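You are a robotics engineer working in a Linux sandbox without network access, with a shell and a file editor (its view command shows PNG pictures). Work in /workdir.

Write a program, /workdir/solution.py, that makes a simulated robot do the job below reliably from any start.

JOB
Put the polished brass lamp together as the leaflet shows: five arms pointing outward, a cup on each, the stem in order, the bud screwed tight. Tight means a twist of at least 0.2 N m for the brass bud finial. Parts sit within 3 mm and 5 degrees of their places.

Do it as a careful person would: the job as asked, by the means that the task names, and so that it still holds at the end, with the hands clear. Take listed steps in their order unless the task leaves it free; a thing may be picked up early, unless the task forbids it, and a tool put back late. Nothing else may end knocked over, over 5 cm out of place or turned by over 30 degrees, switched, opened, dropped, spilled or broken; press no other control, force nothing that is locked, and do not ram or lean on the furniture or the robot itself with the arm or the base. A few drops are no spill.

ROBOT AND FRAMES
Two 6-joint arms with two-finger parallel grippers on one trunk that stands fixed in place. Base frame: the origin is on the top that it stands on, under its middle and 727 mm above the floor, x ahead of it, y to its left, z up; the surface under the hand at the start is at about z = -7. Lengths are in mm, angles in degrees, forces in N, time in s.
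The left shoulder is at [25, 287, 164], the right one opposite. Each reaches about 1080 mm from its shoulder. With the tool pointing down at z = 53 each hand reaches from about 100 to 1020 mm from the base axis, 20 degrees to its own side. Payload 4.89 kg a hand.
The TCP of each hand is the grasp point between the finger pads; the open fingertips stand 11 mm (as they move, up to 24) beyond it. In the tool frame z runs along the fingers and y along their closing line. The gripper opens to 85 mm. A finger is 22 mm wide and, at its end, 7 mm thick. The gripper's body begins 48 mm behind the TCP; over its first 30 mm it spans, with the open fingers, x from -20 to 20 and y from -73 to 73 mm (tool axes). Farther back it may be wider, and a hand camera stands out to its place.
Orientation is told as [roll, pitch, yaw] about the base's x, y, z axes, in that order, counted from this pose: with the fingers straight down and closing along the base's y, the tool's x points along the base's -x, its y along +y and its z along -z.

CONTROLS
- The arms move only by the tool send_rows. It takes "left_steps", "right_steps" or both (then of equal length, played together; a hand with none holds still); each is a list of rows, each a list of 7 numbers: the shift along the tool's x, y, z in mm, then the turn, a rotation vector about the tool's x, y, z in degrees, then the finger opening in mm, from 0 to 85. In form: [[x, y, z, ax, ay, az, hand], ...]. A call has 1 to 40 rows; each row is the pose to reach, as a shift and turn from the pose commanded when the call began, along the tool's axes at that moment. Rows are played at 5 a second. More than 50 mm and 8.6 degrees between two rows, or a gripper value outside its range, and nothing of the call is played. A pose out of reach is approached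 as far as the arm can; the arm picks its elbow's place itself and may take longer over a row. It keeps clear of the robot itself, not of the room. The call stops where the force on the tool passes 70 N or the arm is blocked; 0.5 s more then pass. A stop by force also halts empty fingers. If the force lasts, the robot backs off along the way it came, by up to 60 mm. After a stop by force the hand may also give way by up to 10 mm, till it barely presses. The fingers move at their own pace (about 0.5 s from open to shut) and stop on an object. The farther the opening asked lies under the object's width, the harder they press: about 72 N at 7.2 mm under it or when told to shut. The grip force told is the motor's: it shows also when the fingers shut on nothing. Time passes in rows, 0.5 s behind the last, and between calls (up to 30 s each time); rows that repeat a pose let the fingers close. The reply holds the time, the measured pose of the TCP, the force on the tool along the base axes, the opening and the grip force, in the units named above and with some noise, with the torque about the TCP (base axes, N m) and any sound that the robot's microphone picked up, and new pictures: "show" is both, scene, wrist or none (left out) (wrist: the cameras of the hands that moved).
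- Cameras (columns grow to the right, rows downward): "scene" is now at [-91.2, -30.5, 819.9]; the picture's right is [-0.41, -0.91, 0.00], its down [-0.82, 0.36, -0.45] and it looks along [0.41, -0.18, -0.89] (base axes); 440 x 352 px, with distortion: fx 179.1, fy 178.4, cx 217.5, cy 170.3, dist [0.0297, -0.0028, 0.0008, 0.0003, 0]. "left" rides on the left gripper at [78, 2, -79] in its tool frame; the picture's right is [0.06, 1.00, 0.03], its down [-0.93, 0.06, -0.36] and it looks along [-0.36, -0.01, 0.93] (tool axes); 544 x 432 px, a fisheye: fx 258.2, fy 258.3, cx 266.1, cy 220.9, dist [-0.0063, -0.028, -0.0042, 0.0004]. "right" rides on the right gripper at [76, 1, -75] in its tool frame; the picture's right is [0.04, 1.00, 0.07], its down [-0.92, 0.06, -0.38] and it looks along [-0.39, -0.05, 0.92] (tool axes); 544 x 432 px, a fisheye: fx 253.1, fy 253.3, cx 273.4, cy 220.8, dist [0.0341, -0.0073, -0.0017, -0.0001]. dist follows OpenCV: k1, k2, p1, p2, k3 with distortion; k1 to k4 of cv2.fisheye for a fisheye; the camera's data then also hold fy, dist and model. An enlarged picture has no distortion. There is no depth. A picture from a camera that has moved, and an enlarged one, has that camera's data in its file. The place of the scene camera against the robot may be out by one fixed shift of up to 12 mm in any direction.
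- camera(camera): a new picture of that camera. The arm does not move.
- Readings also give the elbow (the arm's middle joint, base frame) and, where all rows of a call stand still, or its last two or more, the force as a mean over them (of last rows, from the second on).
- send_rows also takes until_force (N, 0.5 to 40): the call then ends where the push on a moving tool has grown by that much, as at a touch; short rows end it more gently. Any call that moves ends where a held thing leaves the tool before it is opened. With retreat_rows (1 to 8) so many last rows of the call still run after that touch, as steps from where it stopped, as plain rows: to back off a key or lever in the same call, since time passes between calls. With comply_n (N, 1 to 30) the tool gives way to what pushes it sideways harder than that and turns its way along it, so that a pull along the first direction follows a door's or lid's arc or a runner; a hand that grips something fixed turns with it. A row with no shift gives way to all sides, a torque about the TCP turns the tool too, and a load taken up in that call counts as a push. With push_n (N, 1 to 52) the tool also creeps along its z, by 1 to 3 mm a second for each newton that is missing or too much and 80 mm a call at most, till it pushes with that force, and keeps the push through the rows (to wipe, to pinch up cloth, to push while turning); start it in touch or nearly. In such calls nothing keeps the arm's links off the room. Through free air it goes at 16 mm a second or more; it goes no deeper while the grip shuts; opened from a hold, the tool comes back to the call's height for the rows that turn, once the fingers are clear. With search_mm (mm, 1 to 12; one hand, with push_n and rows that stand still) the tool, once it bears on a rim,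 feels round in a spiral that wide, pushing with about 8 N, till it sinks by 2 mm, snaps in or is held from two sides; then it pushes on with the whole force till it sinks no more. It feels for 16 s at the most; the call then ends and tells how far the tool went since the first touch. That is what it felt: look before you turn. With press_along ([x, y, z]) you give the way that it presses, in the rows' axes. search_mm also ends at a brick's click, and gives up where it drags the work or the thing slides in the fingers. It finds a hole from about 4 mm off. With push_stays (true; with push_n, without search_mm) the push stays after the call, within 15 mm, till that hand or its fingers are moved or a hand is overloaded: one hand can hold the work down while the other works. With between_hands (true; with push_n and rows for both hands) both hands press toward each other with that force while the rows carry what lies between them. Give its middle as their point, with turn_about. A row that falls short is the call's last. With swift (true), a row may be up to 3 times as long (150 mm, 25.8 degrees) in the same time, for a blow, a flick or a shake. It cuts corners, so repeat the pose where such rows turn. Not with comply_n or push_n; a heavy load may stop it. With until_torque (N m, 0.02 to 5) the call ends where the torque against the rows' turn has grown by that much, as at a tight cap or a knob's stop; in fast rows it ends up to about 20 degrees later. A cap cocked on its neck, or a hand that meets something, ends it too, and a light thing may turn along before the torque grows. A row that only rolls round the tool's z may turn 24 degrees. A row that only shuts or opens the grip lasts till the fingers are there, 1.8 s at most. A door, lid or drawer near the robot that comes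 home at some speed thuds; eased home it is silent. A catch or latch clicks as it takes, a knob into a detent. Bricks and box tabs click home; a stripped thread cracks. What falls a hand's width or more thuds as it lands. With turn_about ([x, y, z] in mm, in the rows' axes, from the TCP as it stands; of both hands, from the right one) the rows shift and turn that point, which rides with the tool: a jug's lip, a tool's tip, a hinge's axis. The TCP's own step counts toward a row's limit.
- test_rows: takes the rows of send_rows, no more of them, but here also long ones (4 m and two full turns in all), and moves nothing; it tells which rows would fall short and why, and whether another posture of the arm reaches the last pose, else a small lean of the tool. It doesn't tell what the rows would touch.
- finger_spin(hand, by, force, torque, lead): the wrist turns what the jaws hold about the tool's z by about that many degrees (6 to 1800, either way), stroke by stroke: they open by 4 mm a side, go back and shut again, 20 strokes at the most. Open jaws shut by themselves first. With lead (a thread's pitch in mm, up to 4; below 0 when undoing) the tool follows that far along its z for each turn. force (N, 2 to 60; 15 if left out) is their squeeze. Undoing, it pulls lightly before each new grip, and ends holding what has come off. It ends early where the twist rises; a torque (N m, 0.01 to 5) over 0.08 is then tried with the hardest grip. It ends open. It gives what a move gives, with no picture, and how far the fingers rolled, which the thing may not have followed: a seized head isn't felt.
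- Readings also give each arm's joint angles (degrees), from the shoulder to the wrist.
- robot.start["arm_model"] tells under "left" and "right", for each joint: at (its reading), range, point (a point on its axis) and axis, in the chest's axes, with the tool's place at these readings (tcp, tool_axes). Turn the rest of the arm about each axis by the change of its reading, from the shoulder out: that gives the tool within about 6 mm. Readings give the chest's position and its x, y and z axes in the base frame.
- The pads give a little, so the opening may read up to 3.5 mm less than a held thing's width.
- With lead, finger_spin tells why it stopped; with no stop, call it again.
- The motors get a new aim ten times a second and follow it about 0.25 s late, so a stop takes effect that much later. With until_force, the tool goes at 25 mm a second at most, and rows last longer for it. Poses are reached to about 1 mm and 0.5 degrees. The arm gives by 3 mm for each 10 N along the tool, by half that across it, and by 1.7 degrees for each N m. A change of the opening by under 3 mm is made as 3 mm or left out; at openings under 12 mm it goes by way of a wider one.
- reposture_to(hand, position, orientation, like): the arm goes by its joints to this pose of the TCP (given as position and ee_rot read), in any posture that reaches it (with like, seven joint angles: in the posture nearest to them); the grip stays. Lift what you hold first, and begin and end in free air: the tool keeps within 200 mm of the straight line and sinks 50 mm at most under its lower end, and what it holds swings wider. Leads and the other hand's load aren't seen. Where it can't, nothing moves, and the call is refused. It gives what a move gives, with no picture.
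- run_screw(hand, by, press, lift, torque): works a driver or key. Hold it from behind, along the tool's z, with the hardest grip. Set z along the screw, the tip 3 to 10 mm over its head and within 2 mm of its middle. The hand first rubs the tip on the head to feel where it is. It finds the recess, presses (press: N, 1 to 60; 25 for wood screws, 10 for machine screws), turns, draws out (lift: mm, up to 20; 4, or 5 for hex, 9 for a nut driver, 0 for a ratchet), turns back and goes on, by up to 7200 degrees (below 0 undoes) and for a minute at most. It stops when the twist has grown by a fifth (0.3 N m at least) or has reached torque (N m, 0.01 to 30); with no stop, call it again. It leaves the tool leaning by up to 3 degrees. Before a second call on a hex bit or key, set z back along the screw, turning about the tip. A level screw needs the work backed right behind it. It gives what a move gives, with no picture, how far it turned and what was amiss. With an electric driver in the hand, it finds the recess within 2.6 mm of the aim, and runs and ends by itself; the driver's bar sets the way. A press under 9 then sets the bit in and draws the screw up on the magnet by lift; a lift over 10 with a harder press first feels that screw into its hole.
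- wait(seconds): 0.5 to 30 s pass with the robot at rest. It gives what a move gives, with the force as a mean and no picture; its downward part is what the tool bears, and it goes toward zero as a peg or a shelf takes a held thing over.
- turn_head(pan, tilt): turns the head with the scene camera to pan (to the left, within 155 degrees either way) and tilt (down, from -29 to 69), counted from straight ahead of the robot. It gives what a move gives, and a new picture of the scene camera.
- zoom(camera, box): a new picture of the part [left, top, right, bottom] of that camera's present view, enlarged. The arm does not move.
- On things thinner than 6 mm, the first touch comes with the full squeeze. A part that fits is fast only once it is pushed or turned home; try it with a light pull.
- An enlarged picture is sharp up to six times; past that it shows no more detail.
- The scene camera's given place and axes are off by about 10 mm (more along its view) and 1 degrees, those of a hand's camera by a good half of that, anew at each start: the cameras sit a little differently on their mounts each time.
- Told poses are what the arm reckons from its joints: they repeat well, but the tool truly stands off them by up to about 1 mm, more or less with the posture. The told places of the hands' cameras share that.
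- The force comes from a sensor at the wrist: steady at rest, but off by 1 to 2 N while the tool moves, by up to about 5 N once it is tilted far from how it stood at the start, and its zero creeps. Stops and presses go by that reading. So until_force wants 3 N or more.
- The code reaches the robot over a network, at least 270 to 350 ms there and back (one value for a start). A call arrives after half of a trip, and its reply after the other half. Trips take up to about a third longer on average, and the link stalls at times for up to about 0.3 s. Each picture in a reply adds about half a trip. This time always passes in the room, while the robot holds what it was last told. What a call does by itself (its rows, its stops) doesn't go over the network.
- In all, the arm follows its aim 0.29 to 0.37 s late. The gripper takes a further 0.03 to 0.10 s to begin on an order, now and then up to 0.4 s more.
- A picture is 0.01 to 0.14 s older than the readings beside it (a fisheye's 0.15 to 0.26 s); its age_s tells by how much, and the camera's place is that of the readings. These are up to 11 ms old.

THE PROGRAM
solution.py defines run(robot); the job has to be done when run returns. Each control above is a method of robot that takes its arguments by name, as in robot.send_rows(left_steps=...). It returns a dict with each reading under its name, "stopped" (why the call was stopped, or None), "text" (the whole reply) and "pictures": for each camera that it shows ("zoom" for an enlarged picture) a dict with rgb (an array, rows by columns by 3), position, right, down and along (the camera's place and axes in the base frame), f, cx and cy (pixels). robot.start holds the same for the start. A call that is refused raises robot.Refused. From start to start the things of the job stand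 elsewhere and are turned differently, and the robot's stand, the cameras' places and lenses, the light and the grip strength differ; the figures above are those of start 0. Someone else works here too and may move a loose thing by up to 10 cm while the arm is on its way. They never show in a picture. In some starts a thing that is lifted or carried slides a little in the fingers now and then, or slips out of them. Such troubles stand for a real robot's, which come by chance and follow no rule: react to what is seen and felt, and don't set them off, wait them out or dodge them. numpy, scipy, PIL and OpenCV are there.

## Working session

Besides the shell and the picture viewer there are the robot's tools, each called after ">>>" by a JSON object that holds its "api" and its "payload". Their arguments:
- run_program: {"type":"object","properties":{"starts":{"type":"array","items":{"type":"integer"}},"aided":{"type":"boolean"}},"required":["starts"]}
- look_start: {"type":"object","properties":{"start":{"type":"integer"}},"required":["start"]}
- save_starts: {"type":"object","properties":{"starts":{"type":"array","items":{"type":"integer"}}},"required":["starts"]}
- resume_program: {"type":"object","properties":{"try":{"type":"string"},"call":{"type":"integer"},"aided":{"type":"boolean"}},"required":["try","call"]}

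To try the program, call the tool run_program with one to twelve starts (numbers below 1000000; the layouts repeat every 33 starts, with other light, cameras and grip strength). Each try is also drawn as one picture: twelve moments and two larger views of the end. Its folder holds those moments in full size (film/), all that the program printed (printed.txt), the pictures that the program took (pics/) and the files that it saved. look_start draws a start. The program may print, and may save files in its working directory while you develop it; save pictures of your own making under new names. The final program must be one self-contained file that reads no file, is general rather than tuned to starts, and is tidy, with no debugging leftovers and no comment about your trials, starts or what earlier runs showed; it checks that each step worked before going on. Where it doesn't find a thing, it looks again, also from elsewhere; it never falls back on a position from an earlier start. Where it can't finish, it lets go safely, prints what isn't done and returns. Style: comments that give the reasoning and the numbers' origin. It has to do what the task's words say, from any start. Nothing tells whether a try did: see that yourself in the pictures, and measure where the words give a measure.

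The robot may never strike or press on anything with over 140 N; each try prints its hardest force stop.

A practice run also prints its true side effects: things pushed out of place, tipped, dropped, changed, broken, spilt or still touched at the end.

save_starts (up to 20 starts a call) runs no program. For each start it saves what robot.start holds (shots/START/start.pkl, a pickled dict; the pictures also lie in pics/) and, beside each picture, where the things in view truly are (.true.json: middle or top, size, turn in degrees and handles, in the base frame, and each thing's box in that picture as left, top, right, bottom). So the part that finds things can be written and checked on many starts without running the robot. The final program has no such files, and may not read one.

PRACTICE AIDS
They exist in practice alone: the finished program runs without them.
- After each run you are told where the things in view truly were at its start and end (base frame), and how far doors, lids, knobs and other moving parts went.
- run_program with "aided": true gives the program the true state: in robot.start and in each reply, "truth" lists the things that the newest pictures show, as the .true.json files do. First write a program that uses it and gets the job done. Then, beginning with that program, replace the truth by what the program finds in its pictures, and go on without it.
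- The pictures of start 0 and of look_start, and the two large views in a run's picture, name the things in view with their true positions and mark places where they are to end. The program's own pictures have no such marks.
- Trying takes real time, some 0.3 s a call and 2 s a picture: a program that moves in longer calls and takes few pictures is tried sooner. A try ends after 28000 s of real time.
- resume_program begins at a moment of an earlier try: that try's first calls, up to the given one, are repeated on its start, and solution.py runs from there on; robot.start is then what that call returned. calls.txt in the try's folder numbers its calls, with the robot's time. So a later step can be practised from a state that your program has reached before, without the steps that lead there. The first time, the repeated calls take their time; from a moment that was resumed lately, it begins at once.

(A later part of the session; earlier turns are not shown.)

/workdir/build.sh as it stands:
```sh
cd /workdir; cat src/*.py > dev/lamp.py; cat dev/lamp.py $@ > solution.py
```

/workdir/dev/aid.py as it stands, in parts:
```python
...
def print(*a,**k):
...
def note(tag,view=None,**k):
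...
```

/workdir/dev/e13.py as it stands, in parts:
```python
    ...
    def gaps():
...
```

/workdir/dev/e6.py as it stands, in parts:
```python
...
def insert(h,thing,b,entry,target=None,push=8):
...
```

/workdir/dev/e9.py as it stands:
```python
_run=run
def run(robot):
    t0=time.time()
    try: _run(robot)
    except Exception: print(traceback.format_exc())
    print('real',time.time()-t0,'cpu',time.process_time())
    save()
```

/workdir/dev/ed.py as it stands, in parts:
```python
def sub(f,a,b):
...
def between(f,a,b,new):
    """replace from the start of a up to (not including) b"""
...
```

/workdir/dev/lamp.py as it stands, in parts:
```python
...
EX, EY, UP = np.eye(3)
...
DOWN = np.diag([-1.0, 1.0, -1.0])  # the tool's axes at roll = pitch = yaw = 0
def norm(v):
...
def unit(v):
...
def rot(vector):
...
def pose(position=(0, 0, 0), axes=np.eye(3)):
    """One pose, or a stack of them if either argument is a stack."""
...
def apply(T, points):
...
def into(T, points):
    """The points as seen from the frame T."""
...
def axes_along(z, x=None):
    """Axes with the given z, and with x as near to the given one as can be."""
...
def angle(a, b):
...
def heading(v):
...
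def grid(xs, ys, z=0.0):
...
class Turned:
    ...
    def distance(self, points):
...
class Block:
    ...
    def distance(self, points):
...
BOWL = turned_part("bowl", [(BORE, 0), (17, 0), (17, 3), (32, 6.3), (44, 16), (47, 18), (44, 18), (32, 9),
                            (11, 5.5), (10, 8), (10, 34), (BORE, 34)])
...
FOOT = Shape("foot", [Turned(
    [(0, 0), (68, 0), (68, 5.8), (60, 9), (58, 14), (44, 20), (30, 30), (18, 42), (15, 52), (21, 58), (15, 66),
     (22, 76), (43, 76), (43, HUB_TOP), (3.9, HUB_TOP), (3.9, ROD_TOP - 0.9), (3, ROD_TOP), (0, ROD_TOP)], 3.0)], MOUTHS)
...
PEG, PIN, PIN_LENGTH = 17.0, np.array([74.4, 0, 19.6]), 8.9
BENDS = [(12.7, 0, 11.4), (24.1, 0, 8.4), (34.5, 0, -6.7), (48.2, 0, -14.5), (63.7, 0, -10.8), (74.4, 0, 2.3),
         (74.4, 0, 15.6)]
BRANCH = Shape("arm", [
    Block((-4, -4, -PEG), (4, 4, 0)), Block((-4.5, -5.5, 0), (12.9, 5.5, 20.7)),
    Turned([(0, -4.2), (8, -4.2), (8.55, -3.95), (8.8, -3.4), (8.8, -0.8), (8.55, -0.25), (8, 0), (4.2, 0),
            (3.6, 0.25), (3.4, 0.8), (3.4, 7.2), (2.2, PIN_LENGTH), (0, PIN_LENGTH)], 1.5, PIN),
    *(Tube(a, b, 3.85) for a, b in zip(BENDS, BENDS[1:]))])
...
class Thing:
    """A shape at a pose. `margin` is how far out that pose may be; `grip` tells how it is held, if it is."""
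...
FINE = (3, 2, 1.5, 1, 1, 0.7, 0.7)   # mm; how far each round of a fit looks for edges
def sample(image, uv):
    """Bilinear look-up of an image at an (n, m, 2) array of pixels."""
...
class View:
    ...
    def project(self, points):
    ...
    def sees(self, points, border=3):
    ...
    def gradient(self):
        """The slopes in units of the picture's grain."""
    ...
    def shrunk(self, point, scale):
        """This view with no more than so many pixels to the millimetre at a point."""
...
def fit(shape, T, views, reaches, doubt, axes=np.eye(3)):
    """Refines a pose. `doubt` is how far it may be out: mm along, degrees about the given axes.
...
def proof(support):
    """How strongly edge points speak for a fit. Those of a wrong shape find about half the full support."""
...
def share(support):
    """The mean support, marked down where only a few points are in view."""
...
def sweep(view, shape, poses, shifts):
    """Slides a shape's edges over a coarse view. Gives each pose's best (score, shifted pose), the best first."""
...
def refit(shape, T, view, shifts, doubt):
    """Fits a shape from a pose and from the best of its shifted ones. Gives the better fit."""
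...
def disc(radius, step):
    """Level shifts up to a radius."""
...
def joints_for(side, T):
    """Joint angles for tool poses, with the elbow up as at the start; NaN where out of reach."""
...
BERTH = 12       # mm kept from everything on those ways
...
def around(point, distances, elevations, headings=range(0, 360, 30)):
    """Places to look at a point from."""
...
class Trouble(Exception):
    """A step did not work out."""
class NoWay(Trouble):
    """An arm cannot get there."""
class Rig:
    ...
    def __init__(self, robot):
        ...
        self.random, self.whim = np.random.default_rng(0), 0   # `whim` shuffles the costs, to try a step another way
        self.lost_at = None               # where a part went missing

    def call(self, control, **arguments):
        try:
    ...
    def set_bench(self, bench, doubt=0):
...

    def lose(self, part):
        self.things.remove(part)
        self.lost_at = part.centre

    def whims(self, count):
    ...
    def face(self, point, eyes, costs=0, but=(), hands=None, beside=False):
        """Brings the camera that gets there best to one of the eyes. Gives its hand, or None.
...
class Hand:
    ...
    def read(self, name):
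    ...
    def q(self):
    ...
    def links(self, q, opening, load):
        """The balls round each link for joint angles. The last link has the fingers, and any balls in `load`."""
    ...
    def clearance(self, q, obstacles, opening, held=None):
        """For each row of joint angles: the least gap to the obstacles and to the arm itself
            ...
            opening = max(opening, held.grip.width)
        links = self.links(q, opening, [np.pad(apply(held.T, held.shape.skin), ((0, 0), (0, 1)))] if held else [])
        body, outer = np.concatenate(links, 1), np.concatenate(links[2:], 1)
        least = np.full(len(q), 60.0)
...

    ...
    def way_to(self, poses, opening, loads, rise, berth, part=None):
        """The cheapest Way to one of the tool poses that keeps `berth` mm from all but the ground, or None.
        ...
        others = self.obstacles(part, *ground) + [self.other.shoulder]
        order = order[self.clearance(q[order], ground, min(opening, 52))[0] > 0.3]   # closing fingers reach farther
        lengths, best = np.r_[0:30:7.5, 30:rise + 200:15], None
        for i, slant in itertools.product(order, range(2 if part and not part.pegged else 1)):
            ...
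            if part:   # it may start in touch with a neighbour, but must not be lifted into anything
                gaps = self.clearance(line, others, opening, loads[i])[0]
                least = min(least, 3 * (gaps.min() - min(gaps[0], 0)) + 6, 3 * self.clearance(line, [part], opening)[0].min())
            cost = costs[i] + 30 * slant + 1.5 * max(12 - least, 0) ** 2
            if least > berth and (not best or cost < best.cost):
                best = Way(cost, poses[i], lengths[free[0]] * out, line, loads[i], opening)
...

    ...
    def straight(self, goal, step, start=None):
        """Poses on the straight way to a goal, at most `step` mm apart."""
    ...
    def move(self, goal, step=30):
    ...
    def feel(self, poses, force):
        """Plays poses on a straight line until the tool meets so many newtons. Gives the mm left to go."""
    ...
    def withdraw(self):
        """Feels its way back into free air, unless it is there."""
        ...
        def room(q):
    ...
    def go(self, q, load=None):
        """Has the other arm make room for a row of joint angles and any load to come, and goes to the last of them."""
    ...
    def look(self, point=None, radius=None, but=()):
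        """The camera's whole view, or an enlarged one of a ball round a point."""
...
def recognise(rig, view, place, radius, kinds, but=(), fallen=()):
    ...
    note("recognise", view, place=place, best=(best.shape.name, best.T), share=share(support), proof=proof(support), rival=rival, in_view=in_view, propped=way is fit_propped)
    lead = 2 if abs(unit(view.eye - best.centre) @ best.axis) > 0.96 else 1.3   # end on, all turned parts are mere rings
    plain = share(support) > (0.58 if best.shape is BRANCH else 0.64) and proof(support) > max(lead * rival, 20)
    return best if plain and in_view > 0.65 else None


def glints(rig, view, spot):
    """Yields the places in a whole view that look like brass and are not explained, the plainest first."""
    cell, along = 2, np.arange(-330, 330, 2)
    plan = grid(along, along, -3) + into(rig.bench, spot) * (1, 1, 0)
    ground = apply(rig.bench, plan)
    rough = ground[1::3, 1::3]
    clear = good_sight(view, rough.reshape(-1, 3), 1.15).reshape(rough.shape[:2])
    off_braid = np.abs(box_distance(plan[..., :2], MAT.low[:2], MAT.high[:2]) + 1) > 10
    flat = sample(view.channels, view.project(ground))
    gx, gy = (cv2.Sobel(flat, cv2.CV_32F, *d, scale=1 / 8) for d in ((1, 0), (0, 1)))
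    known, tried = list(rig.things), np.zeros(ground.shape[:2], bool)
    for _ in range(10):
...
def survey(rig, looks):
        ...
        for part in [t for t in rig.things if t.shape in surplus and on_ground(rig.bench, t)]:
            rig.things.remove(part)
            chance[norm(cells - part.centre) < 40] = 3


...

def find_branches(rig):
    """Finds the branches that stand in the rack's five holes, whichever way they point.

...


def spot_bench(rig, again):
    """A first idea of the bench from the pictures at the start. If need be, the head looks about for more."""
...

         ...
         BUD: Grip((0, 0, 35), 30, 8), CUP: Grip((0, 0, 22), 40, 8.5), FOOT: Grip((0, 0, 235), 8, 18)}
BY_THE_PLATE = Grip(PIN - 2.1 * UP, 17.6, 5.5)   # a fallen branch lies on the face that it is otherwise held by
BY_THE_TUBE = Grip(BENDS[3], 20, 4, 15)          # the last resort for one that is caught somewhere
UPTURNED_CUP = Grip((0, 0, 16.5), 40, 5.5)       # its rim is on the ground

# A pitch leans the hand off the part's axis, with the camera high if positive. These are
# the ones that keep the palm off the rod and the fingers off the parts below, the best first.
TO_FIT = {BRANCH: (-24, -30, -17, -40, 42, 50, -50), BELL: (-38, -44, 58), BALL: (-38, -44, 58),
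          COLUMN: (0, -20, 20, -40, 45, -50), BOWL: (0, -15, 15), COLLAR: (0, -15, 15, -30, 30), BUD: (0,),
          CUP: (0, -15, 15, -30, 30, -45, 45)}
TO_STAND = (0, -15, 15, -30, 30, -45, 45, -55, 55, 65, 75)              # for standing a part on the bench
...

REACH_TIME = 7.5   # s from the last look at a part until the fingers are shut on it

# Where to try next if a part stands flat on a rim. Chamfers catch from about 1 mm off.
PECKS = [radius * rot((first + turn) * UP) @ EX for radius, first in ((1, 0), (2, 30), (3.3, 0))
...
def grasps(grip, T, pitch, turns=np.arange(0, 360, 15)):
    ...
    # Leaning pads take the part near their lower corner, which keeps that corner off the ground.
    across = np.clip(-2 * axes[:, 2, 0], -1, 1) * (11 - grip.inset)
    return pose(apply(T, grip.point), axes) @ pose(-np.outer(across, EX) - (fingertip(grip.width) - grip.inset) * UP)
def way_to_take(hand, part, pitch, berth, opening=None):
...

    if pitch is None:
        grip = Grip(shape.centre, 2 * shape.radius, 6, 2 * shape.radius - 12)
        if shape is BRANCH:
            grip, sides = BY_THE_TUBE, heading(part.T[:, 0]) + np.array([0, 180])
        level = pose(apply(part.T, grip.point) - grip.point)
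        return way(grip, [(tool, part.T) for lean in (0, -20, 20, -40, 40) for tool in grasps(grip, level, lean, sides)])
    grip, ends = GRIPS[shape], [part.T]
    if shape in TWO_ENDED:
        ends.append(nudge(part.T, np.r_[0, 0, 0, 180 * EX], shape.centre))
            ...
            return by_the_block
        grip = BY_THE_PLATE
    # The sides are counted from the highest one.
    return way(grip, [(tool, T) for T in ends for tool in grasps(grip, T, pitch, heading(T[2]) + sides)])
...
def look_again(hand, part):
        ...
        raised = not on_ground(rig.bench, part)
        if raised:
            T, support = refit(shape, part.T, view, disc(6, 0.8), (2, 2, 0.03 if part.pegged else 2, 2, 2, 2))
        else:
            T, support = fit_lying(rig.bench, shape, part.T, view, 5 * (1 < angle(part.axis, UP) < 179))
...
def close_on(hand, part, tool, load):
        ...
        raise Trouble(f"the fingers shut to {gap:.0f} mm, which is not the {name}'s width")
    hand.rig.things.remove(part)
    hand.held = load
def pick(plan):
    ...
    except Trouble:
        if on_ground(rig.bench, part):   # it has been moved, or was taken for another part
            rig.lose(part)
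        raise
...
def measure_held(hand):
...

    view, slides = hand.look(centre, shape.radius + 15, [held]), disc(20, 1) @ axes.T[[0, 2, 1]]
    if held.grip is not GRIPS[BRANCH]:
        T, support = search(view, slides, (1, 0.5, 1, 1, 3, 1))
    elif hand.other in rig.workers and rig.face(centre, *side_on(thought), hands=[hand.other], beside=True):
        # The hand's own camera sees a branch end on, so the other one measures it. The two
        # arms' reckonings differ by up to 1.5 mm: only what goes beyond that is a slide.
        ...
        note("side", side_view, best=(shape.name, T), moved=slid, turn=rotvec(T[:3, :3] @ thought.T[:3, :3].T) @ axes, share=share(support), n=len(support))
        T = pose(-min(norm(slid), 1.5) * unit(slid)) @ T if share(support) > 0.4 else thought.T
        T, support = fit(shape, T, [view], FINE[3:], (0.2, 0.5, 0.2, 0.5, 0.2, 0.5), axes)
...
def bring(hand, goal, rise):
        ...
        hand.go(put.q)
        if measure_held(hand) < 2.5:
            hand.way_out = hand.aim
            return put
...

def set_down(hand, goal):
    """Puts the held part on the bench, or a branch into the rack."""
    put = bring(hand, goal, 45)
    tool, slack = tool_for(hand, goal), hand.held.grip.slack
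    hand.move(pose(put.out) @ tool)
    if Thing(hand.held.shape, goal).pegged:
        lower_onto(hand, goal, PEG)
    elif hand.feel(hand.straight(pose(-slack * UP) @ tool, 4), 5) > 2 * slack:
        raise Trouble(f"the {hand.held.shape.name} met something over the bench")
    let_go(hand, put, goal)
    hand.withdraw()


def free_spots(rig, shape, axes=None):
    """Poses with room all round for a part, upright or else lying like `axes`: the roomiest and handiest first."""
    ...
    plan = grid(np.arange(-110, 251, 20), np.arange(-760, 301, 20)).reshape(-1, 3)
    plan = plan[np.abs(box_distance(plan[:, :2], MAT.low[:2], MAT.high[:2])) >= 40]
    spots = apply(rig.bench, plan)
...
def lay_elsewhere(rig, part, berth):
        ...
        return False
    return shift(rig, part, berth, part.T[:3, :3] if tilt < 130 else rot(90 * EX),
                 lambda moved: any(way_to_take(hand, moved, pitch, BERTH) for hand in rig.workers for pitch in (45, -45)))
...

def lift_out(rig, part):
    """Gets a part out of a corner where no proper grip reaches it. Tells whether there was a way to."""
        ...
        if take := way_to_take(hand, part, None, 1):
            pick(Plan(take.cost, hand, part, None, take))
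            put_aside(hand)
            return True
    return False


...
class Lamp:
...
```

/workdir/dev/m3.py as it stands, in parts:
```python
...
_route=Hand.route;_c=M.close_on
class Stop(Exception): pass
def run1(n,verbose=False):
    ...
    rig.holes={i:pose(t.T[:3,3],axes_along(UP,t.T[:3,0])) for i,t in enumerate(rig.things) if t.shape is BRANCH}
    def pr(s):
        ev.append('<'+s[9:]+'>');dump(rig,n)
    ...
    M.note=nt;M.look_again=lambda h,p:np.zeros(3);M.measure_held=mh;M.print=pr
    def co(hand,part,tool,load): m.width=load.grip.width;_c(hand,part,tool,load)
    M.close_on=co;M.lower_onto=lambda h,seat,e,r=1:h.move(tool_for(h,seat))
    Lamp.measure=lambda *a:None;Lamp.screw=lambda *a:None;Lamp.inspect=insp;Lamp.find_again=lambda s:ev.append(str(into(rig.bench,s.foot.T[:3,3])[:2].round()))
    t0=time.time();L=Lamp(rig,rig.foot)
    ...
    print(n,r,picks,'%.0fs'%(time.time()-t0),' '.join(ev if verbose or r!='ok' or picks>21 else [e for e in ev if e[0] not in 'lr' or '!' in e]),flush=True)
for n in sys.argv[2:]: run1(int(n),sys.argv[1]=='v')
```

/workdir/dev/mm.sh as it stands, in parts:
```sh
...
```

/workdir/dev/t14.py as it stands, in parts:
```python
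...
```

View /workdir/pics/m0.png

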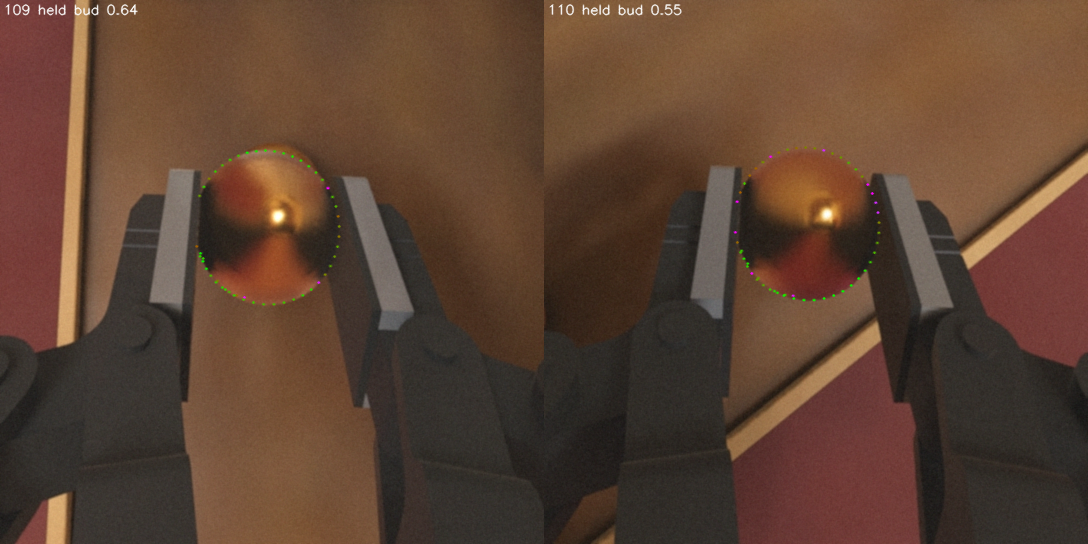

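```bash
cd /workdir; cp -r src pics/src_032; python3 - <<'E'
import sys; sys.path.insert(0,'dev')
from ed import *
# --- rig
sub(4,'''        self.lost_at = None               # where a part went missing
''','''        self.lost_at = None               # where a part went missing
        self.hunches = []                 # branches that were seen only faintly, and from where
''')
sub(4,'''        links = self.links(q, opening, [np.pad(apply(held.T, held.shape.skin), ((0, 0), (0, 1)))] if held else [])
''','''        links = self.links(q, opening, [np.insert(held.skin, 3, held.margin, 1)] if held else [])
''')
sub(4,'''        order = order[self.clearance(q[order], ground, min(opening, 52))[0] > 0.3]   # closing fingers reach farther
''','''        gaps = [self.clearance(q[order], ground, gap)[0] for gap in (opening, min(opening - 11, 40))]
        order = order[np.min(gaps, 0) > 0.3]   # the fingers reach farther as they shut
''')
# --- find
between(5,'''    lead = 2 if abs(''','''def glints''','''    lead = 2 if abs(unit(view.eye - best.centre) @ best.axis) > 0.96 else 1.3   # end on, all turned parts are mere rings
    if in_view < 0.65:
        return None
    if share(support) > (0.58 if best.shape is BRANCH else 0.64) and proof(support) > max(lead * rival, 20):
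        return best
    if best.shape is BRANCH and share(support) > 0.45:
        # A thin tube's rim may mirror the mat away. Such a faint find counts if it is made from two sides.
        for i, (hunch, eye) in enumerate(rig.hunches):
            if hunch.distance(best.skin).max() < 4 and angle(eye - best.centre, view.eye - best.centre) > 12:
                del rig.hunches[i]
                return best
        rig.hunches.append((best, view.eye))
    return None


''')
between(5,'''def find_branches''','''def spot_bench''','''# A branch in the rack tips by the play of its peg. One that slips out of the fingers
# over its hole mostly comes to rest with the peg's tip in the mouth and its bend on the mat.
STANCES = (pose(axes=rot(3 * EY)), pose((8, 0, 11), rot(33 * EY)))


def find_branches(rig):
    """Finds the branches that stand in the rack's five holes, whichever way they point.

    They tell the rack's place better than the mat does, so the bench is moved to suit them.
    """
    middle, offsets = apply(rig.bench, (0, 0, 40)), []
    for _ in range(2 if rig.holes else 4):
        eyes = around(middle, [300], [55, 65])
        hand = missing_parts(rig)[BRANCH] and rig.face(middle, eyes, rig.random.uniform(0, 100, len(eyes)))
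        for x in range(-112, 113, 56) if hand else []:
            hole = rig.bench @ pose((x, -40, 34.5))
            if not is_empty(rig, hole) or not missing_parts(rig)[BRANCH]:
                continue
            view = hand.look(hole[:3, 3], 95)
            poses = [hole @ pose(axes=rot(turn * UP)) @ stance for turn in range(0, 360, 90) for stance in STANCES]
            fits = [fit(BRANCH, T, [view], FINE, (3, 3, 0.05 if Thing(BRANCH, T).pegged else 3, 2, 3, 3))
                    for _, T in sweep(view.shrunk(middle, 1.0), BRANCH, poses, disc(10, 1))[:3]]
            T, support = max(fits, key=lambda f: share(f[1]), default=(hole, np.zeros(0)))
            note("branch", view, T=T, off=into(hole, T[:3, 3]), share=share(support))
            branch = Thing(BRANCH, T)
            if share(support) > (0.42 if branch.pegged else 0.55):
                rig.things.append(branch)
                if branch.pegged and x not in rig.holes:
                    rig.holes[x] = pose(apply(T, -PEG / 2 * UP) + PEG / 2 * UP, axes_along(UP, T[:3, 0]))
                    offsets.append((T - hole)[:3, 3] * (1, 1, 0))
    if offsets:
        rig.set_bench(pose(np.median(offsets, 0)) @ rig.bench)


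''')
# --- work
sub(6,'''BY_THE_PLATE = Grip(PIN - 2.1 * UP, 17.6, 5.5)   # a fallen branch lies on the face that it is otherwise held by
BY_THE_TUBE = Grip(BENDS[3], 20, 4, 15)          # the last resort for one that is caught somewhere
UPTURNED_CUP = Grip((0, 0, 16.5), 40, 5.5)       # its rim is on the ground
''','''UPTURNED_CUP = Grip((0, 0, 16.5), 40, 5.5)   # its rim is on the ground
# A fallen branch lies on a face that it is otherwise held by, so the block's upper corner is taken
# lengthwise. Held by the plate or the tube it swings too easily to be fitted, but can be moved.
BY_THE_CORNER = [Grip((4.2, y, 18), 17.4, 2.8) for y in (-2.8, 2.8)]
BY_THE_PLATE = Grip(PIN - 2.1 * UP, 17.6, 5.5)
BY_THE_TUBE = Grip((0, 0, 0), 12, 3, 7)
''')
sub(6,"* (11 - grip.inset)","* min(11 - grip.inset, 5.5)")
between(6,'''    if pitch is None:
        grip = Grip(shape.centre''','''    grip, ends = GRIPS''','''    if pitch is None:
        grip, places = Grip((0, 0, 0), 2 * shape.radius, 6, 2 * shape.radius - 12), [(part.centre, sides)]
        if shape is BRANCH:
            bends = apply(part.T, BENDS)
            grip, places = BY_THE_TUBE, [((a + b) / 2, heading(b - a) + sides[::12]) for a, b in zip(bends, bends[1:])]
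        return way(grip, [(tool, part.T) for place, turns in places for lean in (0, -20, 20, -40, 40)
                          for tool in grasps(grip, pose(place), lean, turns)])
''')
sub(6,'''        grip = BY_THE_PLATE
''','''        if abs(pitch) <= 55:
            upper = int(part.T[2, 1] > 0)
            grip = BY_THE_CORNER[upper]
            return way(grip, [(tool, part.T) for tool in grasps(grip, part.T, pitch, [90 if upper == (pitch > 0) else -90])])
        grip = BY_THE_PLATE
''')
sub(6,'''    view, slides = hand.look(centre, shape.radius + 15, [held]), disc(20, 1) @ axes.T[[0, 2, 1]]
    if held.grip is not GRIPS[BRANCH]:
        T, support = search(view, slides, (1, 0.5, 1, 1, 3, 1))
''','''    view, slides = hand.look(centre, shape.radius + 15, [held]), disc(20, 1) @ axes.T[[0, 2, 1]]
    if held.grip is not GRIPS[BRANCH]:
        T, support = search(view, slides, (1, 0.5, 1, 1, 3, 1))
        held.margin = ADRIFT * (share(support) < 0.25)
''')
sub(6,'''        T = pose(-min(norm(slid), 1.5)''','''        held.margin = ADRIFT * (share(support) < 0.25 and len(support) > 60)
        T = pose(-min(norm(slid), 1.5)''')
sub(6,'''REACH_TIME = 7.5   # s from the last look at a part until the fingers are shut on it
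''','''REACH_TIME = 7.5   # s from the last look at a part until the fingers are shut on it
ADRIFT = 30        # mm of margin round a held part that cannot be made out in the fingers
''')
sub(6,'''        if measure_held(hand) < 2.5:
''','''        slid = measure_held(hand)
        if hand.held.margin:
            raise Trouble(f"the {hand.held.shape.name} cannot be made out in the fingers")
        if slid < 2.5:
''')
between(6,'''def set_down''','''def free_spots''','''def set_down(hand, goal):
    """Puts the held part on the bench, or a branch into the rack."""
    put = bring(hand, goal, 45)
    tool = tool_for(hand, goal)
    hand.move(pose(put.out) @ tool)
    if Thing(hand.held.shape, goal).pegged:
        lower_onto(hand, goal, PEG)
    elif hand.feel(hand.straight(pose(-4 * UP) @ tool, 4), 5) > 10:
        raise Trouble(f"the {hand.held.shape.name} met something over the bench")
    let_go(hand, put, goal)
    hand.withdraw()


''')
sub(6,"MAT.high[:2])) >= 40]","MAT.high[:2])) >= max(40, shape.radius + 5)]")
between(6,'''    return shift(rig, part, berth, part.T[:3, :3] if tilt''','''def lift_out''','''    axes = part.T[:3, :3] if tilt < 130 else rot(90 * EX)
    if part.shape is BRANCH:   # it rests on its block, its bend and its plate, 7 degrees off flat
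        axes = rot(np.copysign(83, part.T[2, 1]) * EX)
    return shift(rig, part, berth, axes,
                 lambda moved: any(way_to_take(hand, moved, pitch, BERTH) for hand in rig.workers for pitch in (45, -45)))


def lay_down(hand):
    """Lowers the held part onto a free spot, however it hangs in the fingers. It then has to be found anew."""
    rig, held = hand.rig, hand.held
    turns = rot(np.outer(np.arange(0, 360, 30), UP))
    for spot in free_spots(rig, BOWL):   # room for the bowl is room for any part
        # With the TCP 30 mm up, the fingertips just clear the bench.
        tools = pose(spot[:3, 3] + 30 * UP, np.vstack([turns @ hand.aim[:3, :3], turns @ DOWN]))
        if put := hand.way_to(tools, held.grip.opening, [held] * len(tools), 45, 3):
            hand.go(put.q)
            hand.way_out = hand.aim
            hand.feel(hand.straight(put.T, 4), 5)
            hand.held, rig.lost_at = None, spot[:3, 3]
            hand.grip(put.opening)
            return hand.withdraw()
    raise NoWay(f"there is no place to put the {held.shape.name} down")


def put_aside(hand):
    """Frees a hand: sets what it holds down upright, or else as it hangs."""
    with contextlib.suppress(Trouble):
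        for spot in [] if hand.held.margin else free_spots(hand.rig, hand.held.shape):
            if way_to_put(hand, hand.held, spot, 45):
                return set_down(hand, spot)
    hand.withdraw()
    if hand.held:
        lay_down(hand)


''')
sub(6,'''            pick(Plan(take.cost, hand, part, None, take))
            put_aside(hand)
            return True
''','''            pick(Plan(take.cost, hand, part, None, take))
            lay_down(hand)
            survey(rig, 6)
            return True
''')
sub(6,'''        if raised:
            T, support = refit(shape, part.T, view, disc(6, 0.8), (2, 2, 0.03 if part.pegged else 2, 2, 2, 2))
''','''        if shape is BRANCH and not part.pegged:   # it is long enough to show how far off it is
            T, support = fit_propped(shape, fit_propped(shape, part.T, view)[0], view)
        elif raised:
            T, support = refit(shape, part.T, view, disc(6, 0.8), (2, 2, 0.03 if part.pegged else 2, 2, 2, 2))
''')
sub(6,'''        if on_ground(rig.bench, part):   # it has been moved, or was taken for another part
''','''        if not part.pegged:   # it has been moved, or was taken for another part
''')
E
grep -n "margin" src/7*.py src/6*.py
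```

```text
src/60_work.py:34:ADRIFT = 30        # mm of margin round a held part that cannot be made out in the fingers
src/60_work.py:207:        held.margin = ADRIFT * (share(support) < 0.25)
src/60_work.py:215:        held.margin = ADRIFT * (share(support) < 0.25 and len(support) > 60)
src/60_work.py:234:        if hand.held.margin:
src/60_work.py:379:        for spot in [] if hand.held.margin else free_spots(hand.rig, hand.held.shape):
```

```bash
cd /workdir; python3 - <<'E'
import sys; sys.path.insert(0,'dev')
from ed import *
sub(6,"        if not part.pegged:   # it has been moved","        if on_ground(rig.bench, part):   # it has been moved")
sub(4,'''    def lose(self, part):
        self.things.remove(part)
        self.lost_at = part.centre
''','''    def forget(self, part):
        self.things = [t for t in self.things if t is not part]

    def lose(self, part):
        self.forget(part)
        self.lost_at = part.centre
''')
sub(5,"            rig.things.remove(part)","            rig.forget(part)")
sub(6,"    hand.rig.things.remove(part)","    hand.rig.forget(part)")
E
sh build.sh dev/aid.py dev/e9.py; cd dev; python3 - <<'E'
s=open('m3.py').read()
s=s.replace("    def pr(s):","""    if FALL:
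        r=np.random.default_rng(n)
        for t in [t for t in rig.things if t.shape is BRANCH][::2]:
            k=r.integers(3);H=pose(t.T[:3,3],axes_along(UP,t.T[:3,0]));ev.append('K%d'%k)
            if k==0: t.T=H@STANCES[1];continue
            for _ in range(200):
                sg=r.choice([-1,1])
                if k==1: T=H@pose((10,-sg*r.uniform(8,18),8),rot(sg*r.uniform(0,20)*UP)@rot(25*EY)@rot(sg*80*EX))
                else:
                    T=pose(t.centre+np.r_[r.uniform(-70,70,2),0],rot(r.uniform(0,360)*UP)@rot(sg*83*EX))@pose(-BRANCH.centre);T=settled(rig.bench,BRANCH,T,T[:3,3]+1e5*UP)
                if all(o.distance(Thing(BRANCH,T).skin).min()>(-3 if k==1 else 0) for o in rig.things+rig.room[1:2] if o is not t): t.T=T;break
    def pr(s):""")
s=s.replace("    Lamp.measure=","""    def ld(hand):
        s=hand.held;T=hand.T@s.T;_ld(hand);T=pose(rig.lost_at,T[:3,:3] if s.shape is not BRANCH else rot(heading(T[:,0])*UP)@rot(83*EX))@pose(-s.shape.centre)
        rig.things.append(Thing(s.shape,settled(rig.bench,s.shape,T,T[:3,3]+1e5*UP)));rig.lost_at=None
    M.lay_down=ld
    if FALL: Lamp.build=lambda s:([s.persist(j) for j in (s.give_room,s.clear_round)],[s.persist(partial(s.put_on,k),BRANCH) for k in range(5)])
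    Lamp.measure=""")
s=s.replace("class Stop","_ld=M.lay_down;FALL=sys.argv[1]=='f'\nclass Stop").replace("sys.argv[1]=='v')","sys.argv[1] in 'vf')")
s=s.replace("m.width=load.grip.width;","m.width=load.grip.width;ev[-1]+='C'*any(load.grip is g for g in BY_THE_CORNER)+'P'*(load.grip is BY_THE_PLATE);")
open('m3.py','w').write(s)
E
sh mm.sh f 0 1 2 3 4 5 6 7 8 9 10 11
```

```text
Still running in the background as job /tmp/bash_jobs.1000/56f287ffb899 (pid 9927).
```

```bash
cat /tmp/bash_jobs.1000/56f287ffb899/stdout /tmp/bash_jobs.1000/56f287ffb899/stderr
```

```text
Traceback (most recent call last):
  File "/workdir/dev/m3.py", line 58, in <module>
    for n in sys.argv[2:]: run1(int(n),sys.argv[1] in 'vf')
                           ~~~~^^^^^^^^^^^^^^^^^^^^^^^^^^^^
  File "/workdir/dev/m3.py", line 54, in run1
    try: L.build();L.stand_back();r='ok'
         ~~~~~~~^^
  File "/workdir/dev/m3.py", line 51, in <lambda>
    if FALL: Lamp.build=lambda s:([s.persist(j) for j in (s.give_room,s.clear_round)],[s.persist(partial(s.put_on,k),BRANCH) for k in range(5)])
                                                                                       ~~~~~~~~~^^^^^^^^^^^^^^^^^^^^^^^^^^^^
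  File "/workdir/dev/lamp.py", line 2142, in persist
    survey(rig, 16 if attempt < 5 else 5)
    ~~~~~~^^^^^^^^^^^^^^^^^^^^^^^^^^^^^^^
  File "/workdir/dev/lamp.py", line 1277, in survey
    find_branches(rig)
    ~~~~~~~~~~~~~^^^^^
  File "/workdir/dev/lamp.py", line 1405, in find_branches
    view = hand.look(hole[:3, 3], 95)
  File "/workdir/dev/lamp.py", line 1084, in look
    picture = self.rig.zoom(self.side, whole, point, radius)
  File "/workdir/dev/lamp.py", line 774, in zoom
    return self.call("zoom", camera=camera, box=[*map(int, low), *map(int, high)])["pictures"]["zoom"]
           ~~~~~~~~~^^^^^^^^^^^^^^^^^^^^^^^^^^^^^^^^^^^^^^^^^^^^^^^^^^^^^^^^^^^^^^
  File "/workdir/dev/lamp.py", line 722, in call
    reply = getattr(self.robot, control)(**arguments)
            ~~~~~~~^^^^^^^^^^^^^^^^^^^^^
AttributeError: 'Mock' object has no attribute 'zoom'
2 FAIL 16 176s K2 K1 K2 rbud15 rarm28 larm40!ROUGH larm44C larm40!ROUGH larm40!ROUGH larm40!ROUGH larm40!ROUGH larm40!ROUGH larm40!ROUGH <the arm cannot be got at.> larm40!ROUGH larm20!ROUGH larm40!ROUGH larm40!ROUGH larm40!ROUGH larm20!ROUGH <the arm cannot be got at.>
1 FAIL 18 233s K1 K2 K2 rcolum0 rbud33 rarm28 larm40!ROUGH larm60C larm43C larm20!ROUGH larm20!ROUGH larm20!ROUGH larm20!ROUGH larm20!ROUGH larm20!ROUGH <the arm cannot be got at.> larm0!ROUGH larm0!ROUGH larm0!ROUGH larm20!ROUGH larm20!ROUGH larm0!ROUGH <the arm cannot be got at.>
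3 ok 7 24s K2 K0 K0 rbud2 rarm26 rarm50 rarm26 larm50 larm38C rarm24
5 ok 6 42s K2 K0 K2 rarm27 rarm50 larm27 larm33C larm40!ROUGH rarm53C
8 ok 8 53s K2 K2 K1 rarm26 larm20!ROUGH larm54C rarm33C larm28C larm24 rarm38C larm24
Traceback (most recent call last):
  File "/workdir/dev/m3.py", line 58, in <module>
    for n in sys.argv[2:]: run1(int(n),sys.argv[1] in 'vf')
                           ~~~~^^^^^^^^^^^^^^^^^^^^^^^^^^^^
  File "/workdir/dev/m3.py", line 54, in run1
    try: L.build();L.stand_back();r='ok'
         ~~~~~~~^^
  File "/workdir/dev/m3.py", line 51, in <lambda>
    if FALL: Lamp.build=lambda s:([s.persist(j) for j in (s.give_room,s.clear_round)],[s.persist(partial(s.put_on,k),BRANCH) for k in range(5)])
                                                                                       ~~~~~~~~~^^^^^^^^^^^^^^^^^^^^^^^^^^^^
  File "/workdir/dev/lamp.py", line 2142, in persist
    survey(rig, 16 if attempt < 5 else 5)
    ~~~~~~^^^^^^^^^^^^^^^^^^^^^^^^^^^^^^^
  File "/workdir/dev/lamp.py", line 1277, in survey
    find_branches(rig)
    ~~~~~~~~~~~~~^^^^^
  File "/workdir/dev/lamp.py", line 1405, in find_branches
    view = hand.look(hole[:3, 3], 95)
  File "/workdir/dev/lamp.py", line 1084, in look
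    picture = self.rig.zoom(self.side, whole, point, radius)
  File "/workdir/dev/lamp.py", line 774, in zoom
    return self.call("zoom", camera=camera, box=[*map(int, low), *map(int, high)])["pictures"]["zoom"]
           ~~~~~~~~~^^^^^^^^^^^^^^^^^^^^^^^^^^^^^^^^^^^^^^^^^^^^^^^^^^^^^^^^^^^^^^
  File "/workdir/dev/lamp.py", line 722, in call
    reply = getattr(self.robot, control)(**arguments)
            ~~~~~~~^^^^^^^^^^^^^^^^^^^^^
AttributeError: 'Mock' object has no attribute 'zoom'
7 ok 13 148s K2 K0 K0 rarm26 larm50 larm26 larm50 larm40!ROUGH larm20!ROUGH larm20!ROUGH larm20!ROUGH larm20!ROUGH larm20!ROUGH <the arm cannot be got at.> larm20!ROUGH rarm38C larm24
10 ok 8 31s K2 K2 K0 lbud43 rarm27 rarm28 larm50 larm38C rarm24 larm38C larm17
Traceback (most recent call last):
  File "/workdir/dev/m3.py", line 58, in <module>
    for n in sys.argv[2:]: run1(int(n),sys.argv[1] in 'vf')
                           ~~~~^^^^^^^^^^^^^^^^^^^^^^^^^^^^
  File "/workdir/dev/m3.py", line 54, in run1
    try: L.build();L.stand_back();r='ok'
         ~~~~~~~^^
  File "/workdir/dev/m3.py", line 51, in <lambda>
    if FALL: Lamp.build=lambda s:([s.persist(j) for j in (s.give_room,s.clear_round)],[s.persist(partial(s.put_on,k),BRANCH) for k in range(5)])
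                                                                                       ~~~~~~~~~^^^^^^^^^^^^^^^^^^^^^^^^^^^^
  File "/workdir/dev/lamp.py", line 2142, in persist
    survey(rig, 16 if attempt < 5 else 5)
    ~~~~~~^^^^^^^^^^^^^^^^^^^^^^^^^^^^^^^
  File "/workdir/dev/lamp.py", line 1277, in survey
    find_branches(rig)
    ~~~~~~~~~~~~~^^^^^
  File "/workdir/dev/lamp.py", line 1405, in find_branches
    view = hand.look(hole[:3, 3], 95)
  File "/workdir/dev/lamp.py", line 1084, in look
    picture = self.rig.zoom(self.side, whole, point, radius)
  File "/workdir/dev/lamp.py", line 774, in zoom
    return self.call("zoom", camera=camera, box=[*map(int, low), *map(int, high)])["pictures"]["zoom"]
           ~~~~~~~~~^^^^^^^^^^^^^^^^^^^^^^^^^^^^^^^^^^^^^^^^^^^^^^^^^^^^^^^^^^^^^^
  File "/workdir/dev/lamp.py", line 722, in call
    reply = getattr(self.robot, control)(**arguments)
            ~~~~~~~^^^^^^^^^^^^^^^^^^^^^
AttributeError: 'Mock' object has no attribute 'zoom'
```

```bash
cd /workdir; python3 - <<'E'
import sys; sys.path.insert(0,'dev')
from ed import *
sub(4,'''                gaps = self.clearance(line, others, opening, loads[i])[0]
                least = min(least, 3 * (gaps.min() - min(gaps[0], 0)) + 6, 3 * self.clearance(line, [part], opening)[0].min())
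''','''                gaps = self.clearance(line, others, opening, loads[i])[0]
                least = min(least, 3 * (gaps.min() - min(gaps[0], 0)) + 6,
                            3 * self.clearance(line, [part], opening)[0].min() + 3)   # the fingers may graze it
''')
sub(6,"* min(11 - grip.inset, 5.5)","* min(11 - grip.inset, 7)")
sub(6,"way_to_take(hand, moved, pitch, BERTH)","way_to_take(hand, moved, pitch, 3)")
sub(6,'''        return way(grip, [(tool, part.T) for place, turns in places for lean in (0, -20, 20, -40, 40)
                          for tool in grasps(grip, pose(place), lean, turns)])
''','''        ways = (way(grip, [(tool, part.T) for place, turns in places for tool in grasps(grip, pose(place), lean, turns)])
                for lean in (0, 20, -20, 40, -40))
        return next(filter(None, ways), None)
''')
E
sh build.sh dev/aid.py dev/e9.py; cd dev; sed -i 's/    M.lay_down=ld/    M.lay_down=ld;M.survey=lambda rig,n:setattr(rig,"lost_at",None);Rig.lose=lambda s,p:None/' m3.py; sh mm.sh f 0 1 2 4 6 7 9 11
```

```text
1 ok 10 18s K1 K2 K2 rcolum0 rbud33 rarm28 larm0!ROUGH larm60C larm43C rarm7P rarm53C larm18P rarm17
0 FAIL 6 36s K2 K2 K2 rbud2 rarm27 larm26 larm41C larm18P larm24 <the arm cannot be got at.> <the arm cannot be got at.>
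4 ok 7 25s K2 K1 K1 rarm28 rarm38C larm0!ROUGH rarm46C larm43C rarm7P rarm59C
2 FAIL 18 45s K2 K1 K2 rbud15 rarm28 larm0!ROUGH larm44C larm18P rarm17 rarm7P rarm7P rarm7P rarm7P rarm7P rarm7P <the arm cannot be got at.> rarm7P rarm7P rarm7P rarm7P rarm7P rarm7P <the arm cannot be got at.>
7 ok 6 18s K2 K0 K0 rarm26 larm50 larm26 larm50 rarm7P rarm59C
9 FAIL 4 38s K1 K2 K2 larm26 rarm38C larm27 larm53C <the arm cannot be got at.> <the arm cannot be got at.>
11 FAIL 5 28s K0 K0 K2 lball15 larm50 larm26 larm26 larm50C <the arm cannot be got at.> <the arm cannot be got at.>
6 ok 11 130s K1 K1 K1 FOOT [  80. -270.] lball30 larm28 larm0!ROUGH larm38C larm53C larm0!ROUGH larm46C larm59C larm7P larm38C larm42
```

```bash
cd /workdir/dev; cat > t30.py <<'E'
from replay import *
for n in (0,9,11,2):
    rig=rig_at(f'mock_start{n}')
    foot=[t for t in rig.things if t.shape is FOOT][0]
    for part in [t for t in rig.things if t.shape is BRANCH and not t.pegged]:
        print(n,'foot',into(rig.bench,foot.T[:3,3]).round(),'plate',into(rig.bench,apply(part.T,PIN)).round(),'bend',into(rig.bench,apply(part.T,BENDS[3])).round(),'block',into(rig.bench,apply(part.T,(4,0,14))).round(),'sh',[into(rig.bench,h.shoulder.T[:3,3]).round()[:2] for h in rig.hands])
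        print([(t.shape.name,into(rig.bench,t.centre).round()) for t in rig.things if norm(t.centre-part.centre)<110 and t is not part])
        bends=apply(part.T,BENDS);R=[]
        for h in rig.hands:
          for k,(a,b) in enumerate(zip(bends,bends[1:])):
            for lean in (0,20,-20,40,-40,55,-55):
                for T in grasps(BY_THE_TUBE,pose((a+b)/2),lean,heading(b-a)+np.array([0,180])):
                    q=joints_for(h.side,T)
                    if np.isnan(q[0]): continue
                    w=why(h,q,[],23,False)
                    R.append((min(c for _,c in w[0]),h.side,k,lean,[x for x in w[0] if x[1]<4]))
        for r in sorted(R,reverse=True)[:4]: print('  ',r)
E
python3 t30.py
```

```text
0 foot [  13. -182.   -0.] plate [171. -10.   4.] bend [158.  31.   0.] block [207.  50.   3.] sh [array([-244.,  349.]), array([-237., -491.])]
[]Traceback (most recent call last):
  File "/workdir/dev/t30.py", line 16, in <module>
    R.append((min(c for _,c in w[0]),h.side,k,lean,[x for x in w[0] if x[1]<4]))
              ~~~^^^^^^^^^^^^^^^^^^^
ValueError: min() iterable argument is empty
```

```bash
cd /workdir/dev; sed -i 's/min(c for _,c in w\[0\])/min([c for _,c in w[0]]+[w[2]])/' t30.py; python3 t30.py
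```

```text
0 foot [  13. -182.   -0.] plate [171. -10.   4.] bend [158.  31.   0.] block [207.  50.   3.] sh [array([-244.,  349.]), array([-237., -491.])]
[]
   (-8.8, 'left', 3, -40, [('table', -4.3), ('leaflet', -8.8)])
   (-9.3, 'right', 5, 55, [('table', -0.0), ('leaflet', -9.3), ('foot', 2.0)])
   (-11.5, 'left', 2, 55, [('table', 1.4), ('rack', -10.6), ('leaflet', -11.5), ('arm', 3.4)])
   (-12.8, 'left', 5, -40, [('table', -0.2), ('rack', 0.8), ('leaflet', -12.8), ('arm', 2.8)])
9 foot [   9. -213.   -0.] plate [144. -66.   9.] bend [169. -32.   5.] block [130.   3.   8.] sh [array([-325.,  212.]), array([-261., -625.])]
[]
   (-3.1, 'left', 0, 55, [('table', 2.9), ('rack', -3.1), ('arm', -1.0), ('cup', 3.1)])
   (-3.2, 'right', 5, 0, [('rack', -0.0), ('leaflet', -3.2), ('arm', 2.3)])
   (-3.2, 'left', 5, 0, [('rack', -0.0), ('leaflet', -3.2), ('arm', 2.3)])
   (-5.0, 'right', 0, 0, [('rack', -5.0), ('leaflet', 0.7), ('arm', -1.3)])
11 foot [  -1. -137.    1.] plate [147. -13.   9.] bend [177. -43.   5.] block [144. -84.   8.] sh [array([-335., -405.]), array([   87., -1131.])]
[]
   (-6.0, 'left', 5, 0, [('leaflet', -6.0), ('arm', 2.3)])
   (-6.5, 'left', 5, 40, [('rack', -6.5), ('leaflet', -1.1), ('arm', 3.5)])
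   (-6.5, 'left', 5, -40, [('rack', -6.5), ('leaflet', -1.1), ('arm', 3.5)])
   (-14.1, 'left', 0, 0, [('rack', -3.4), ('leaflet', -14.1), ('foot', -4.6), ('arm', -1.3)])
2 foot [  12. -233.    1.] plate [ 264. -485.   -0.] bend [ 231. -511.   -4.] block [ 259. -555.   -1.] sh [array([-236.,  202.]), array([-270., -637.])]
[]
   (2.9, 'right', 5, -20, [('table', 2.9), ('arm', 3.3)])
   (2.9, 'left', 5, 20, [('table', 2.9), ('arm', 3.3)])
   (2.9, 'left', 5, -20, [('table', 2.9), ('arm', 3.3)])
   (2.8, 'right', 5, -40, [('table', 2.9), ('arm', 2.8)])
2 foot [  12. -233.    1.] plate [ 257. -223.    0.] bend [ 271. -263.   -4.] block [ 224. -285.   -1.] sh [array([-236.,  202.]), array([-270., -637.])]
[]
   (3.2, 'left', 5, -40, [('table', 3.2), ('arm', 3.5)])
   (2.8, 'right', 2, 0, [('table', 2.8), ('arm', 2.9)])
   (2.5, 'right', 3, 0, [('table', 2.5), ('arm', 3.2)])
   (2.5, 'right', 3, 0, [('table', 2.5), ('arm', 3.2)])
```

```bash
cd /workdir/dev; python3 - <<'E'
from replay import *
N=collections.Counter()
for n in range(0,33):
    rig=rig_true(n);tr=true_things(n)
    if isinstance(tr,dict): tr=tr['things']
    for t in tr:
        if t['name'] not in KIND:
            N[t['name']]+=1
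            if n<14: print(n,t['name'],into(rig.bench,t.get('centre',t.get('top'))).round(),t.get('size'),round((t.get('yaw',0)-heading(rig.bench[:,0]))%180))
print(N)
E
cd ..; python3 - <<'E'
import sys;sys.path.insert(0,'dev')
from logs import *
L=load('032_start51');print([i for i,e in enumerate(L) if e['tag']=='whole' and 200<i<270])
E
python3 dev/t14.py 032_start51 220 250 263
```

```text
[216, 233, 248, 261]Traceback (most recent call last):
  File "<stdin>", line 4, in <module>
  File "/workdir/dev/replay.py", line 35, in rig_true
    C=np.array([a['centre'] for a in truth if 'arm' in a['name']]);d=C[-1]-C[0]
                                                                     ~^^^^
IndexError: index -1 is out of bounds for axis 0 with size 0
```

View /workdir/pics/m0.png

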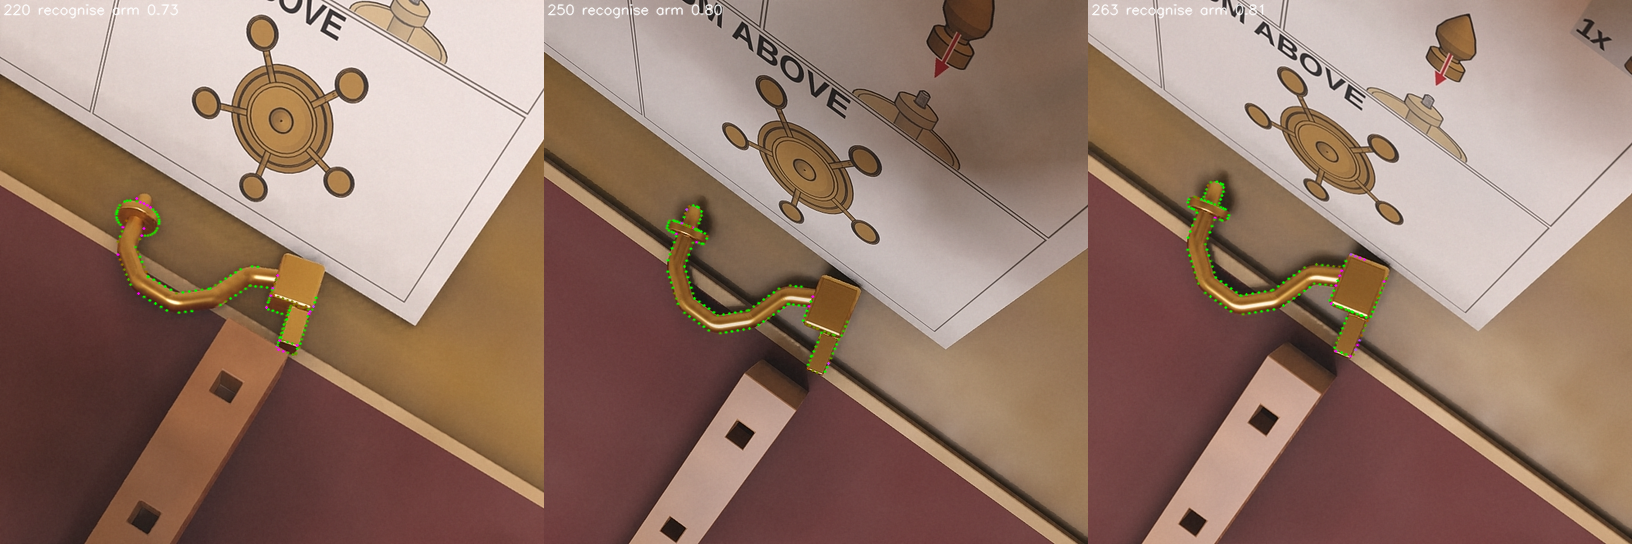

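```bash
cd /workdir/dev; cat > t34.py <<'E'
from logs import *
import os
for r in sorted(glob.glob('/workdir/runs/027_start*')+glob.glob('/workdir/runs/032_start6*')):
    X=[]
    for e in load(os.path.basename(r)):
        if e['tag']!='whole': continue
        rig,h,v=scene(e)
        xs=np.arange(158,215,.5);g=apply(rig.bench,grid(xs,np.arange(-40,200,10),-9))
        if norm(v.eye-g[30,8])>520: continue
        ok=v.sees(g.reshape(-1,3)).reshape(g.shape[:2]).all(0)
        if ok.sum()<6: continue
        b=sample(np.log(v.rgb[...,2].astype(np.float32)+16),v.project(g))[:,ok]
        p=np.median(b,1);d=np.gradient(p);X.append(xs[d.argmax()])
    print(r[-7:],X[:6])
E
python3 t34.py | sed 's/np.float64//g'
```

```text
start41 []
start43 []
start45 []Traceback (most recent call last):
  File "/workdir/dev/t34.py", line 5, in <module>
    for e in load(os.path.basename(r)):
             ~~~~^^^^^^^^^^^^^^^^^^^^^
  File "/workdir/dev/logs.py", line 8, in load
    f=open(glob.glob(f'/workdir/runs/{run}/log.pkl')[0],'rb');L=[]
           ~~~~~~~~~~~~~~~~~~~~~~~~~~~~~~~~~~~~~~~~~^^^
IndexError: list index out of range
```

```bash
cd /workdir/dev; sed -i "s/^    X=\[\]/    X=[]\n    if not os.path.exists(r+'\/log.pkl'): continue/; s/rig,h,v=scene(e)/rig,h,v=scene(e,lambda t:t.shape.name=='leaflet')/" t34.py; python3 t34.py | sed 's/np.float64//g'
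```

```text
start41 [(174.0)]
start43 [(179.0), (178.0)]
start45 [(186.0), (187.0)]
start48 [(176.5), (175.0)]
start50 [(180.0)]
start51 [(188.0), (188.0), (187.5), (186.0), (189.5), (189.0)]
start56 [(183.0), (178.5), (181.0)]
start57 [(172.5)]
start58 [(181.0), (177.5), (180.5)]
start60 [(169.0)]
start62 [(181.0), (180.0), (179.0), (180.5), (181.0), (179.5)]
start64 [(186.0), (186.5), (182.5), (183.0), (185.5), (185.0)]
start65 [(186.5), (184.5), (191.0), (188.0), (187.0), (185.5)]
```

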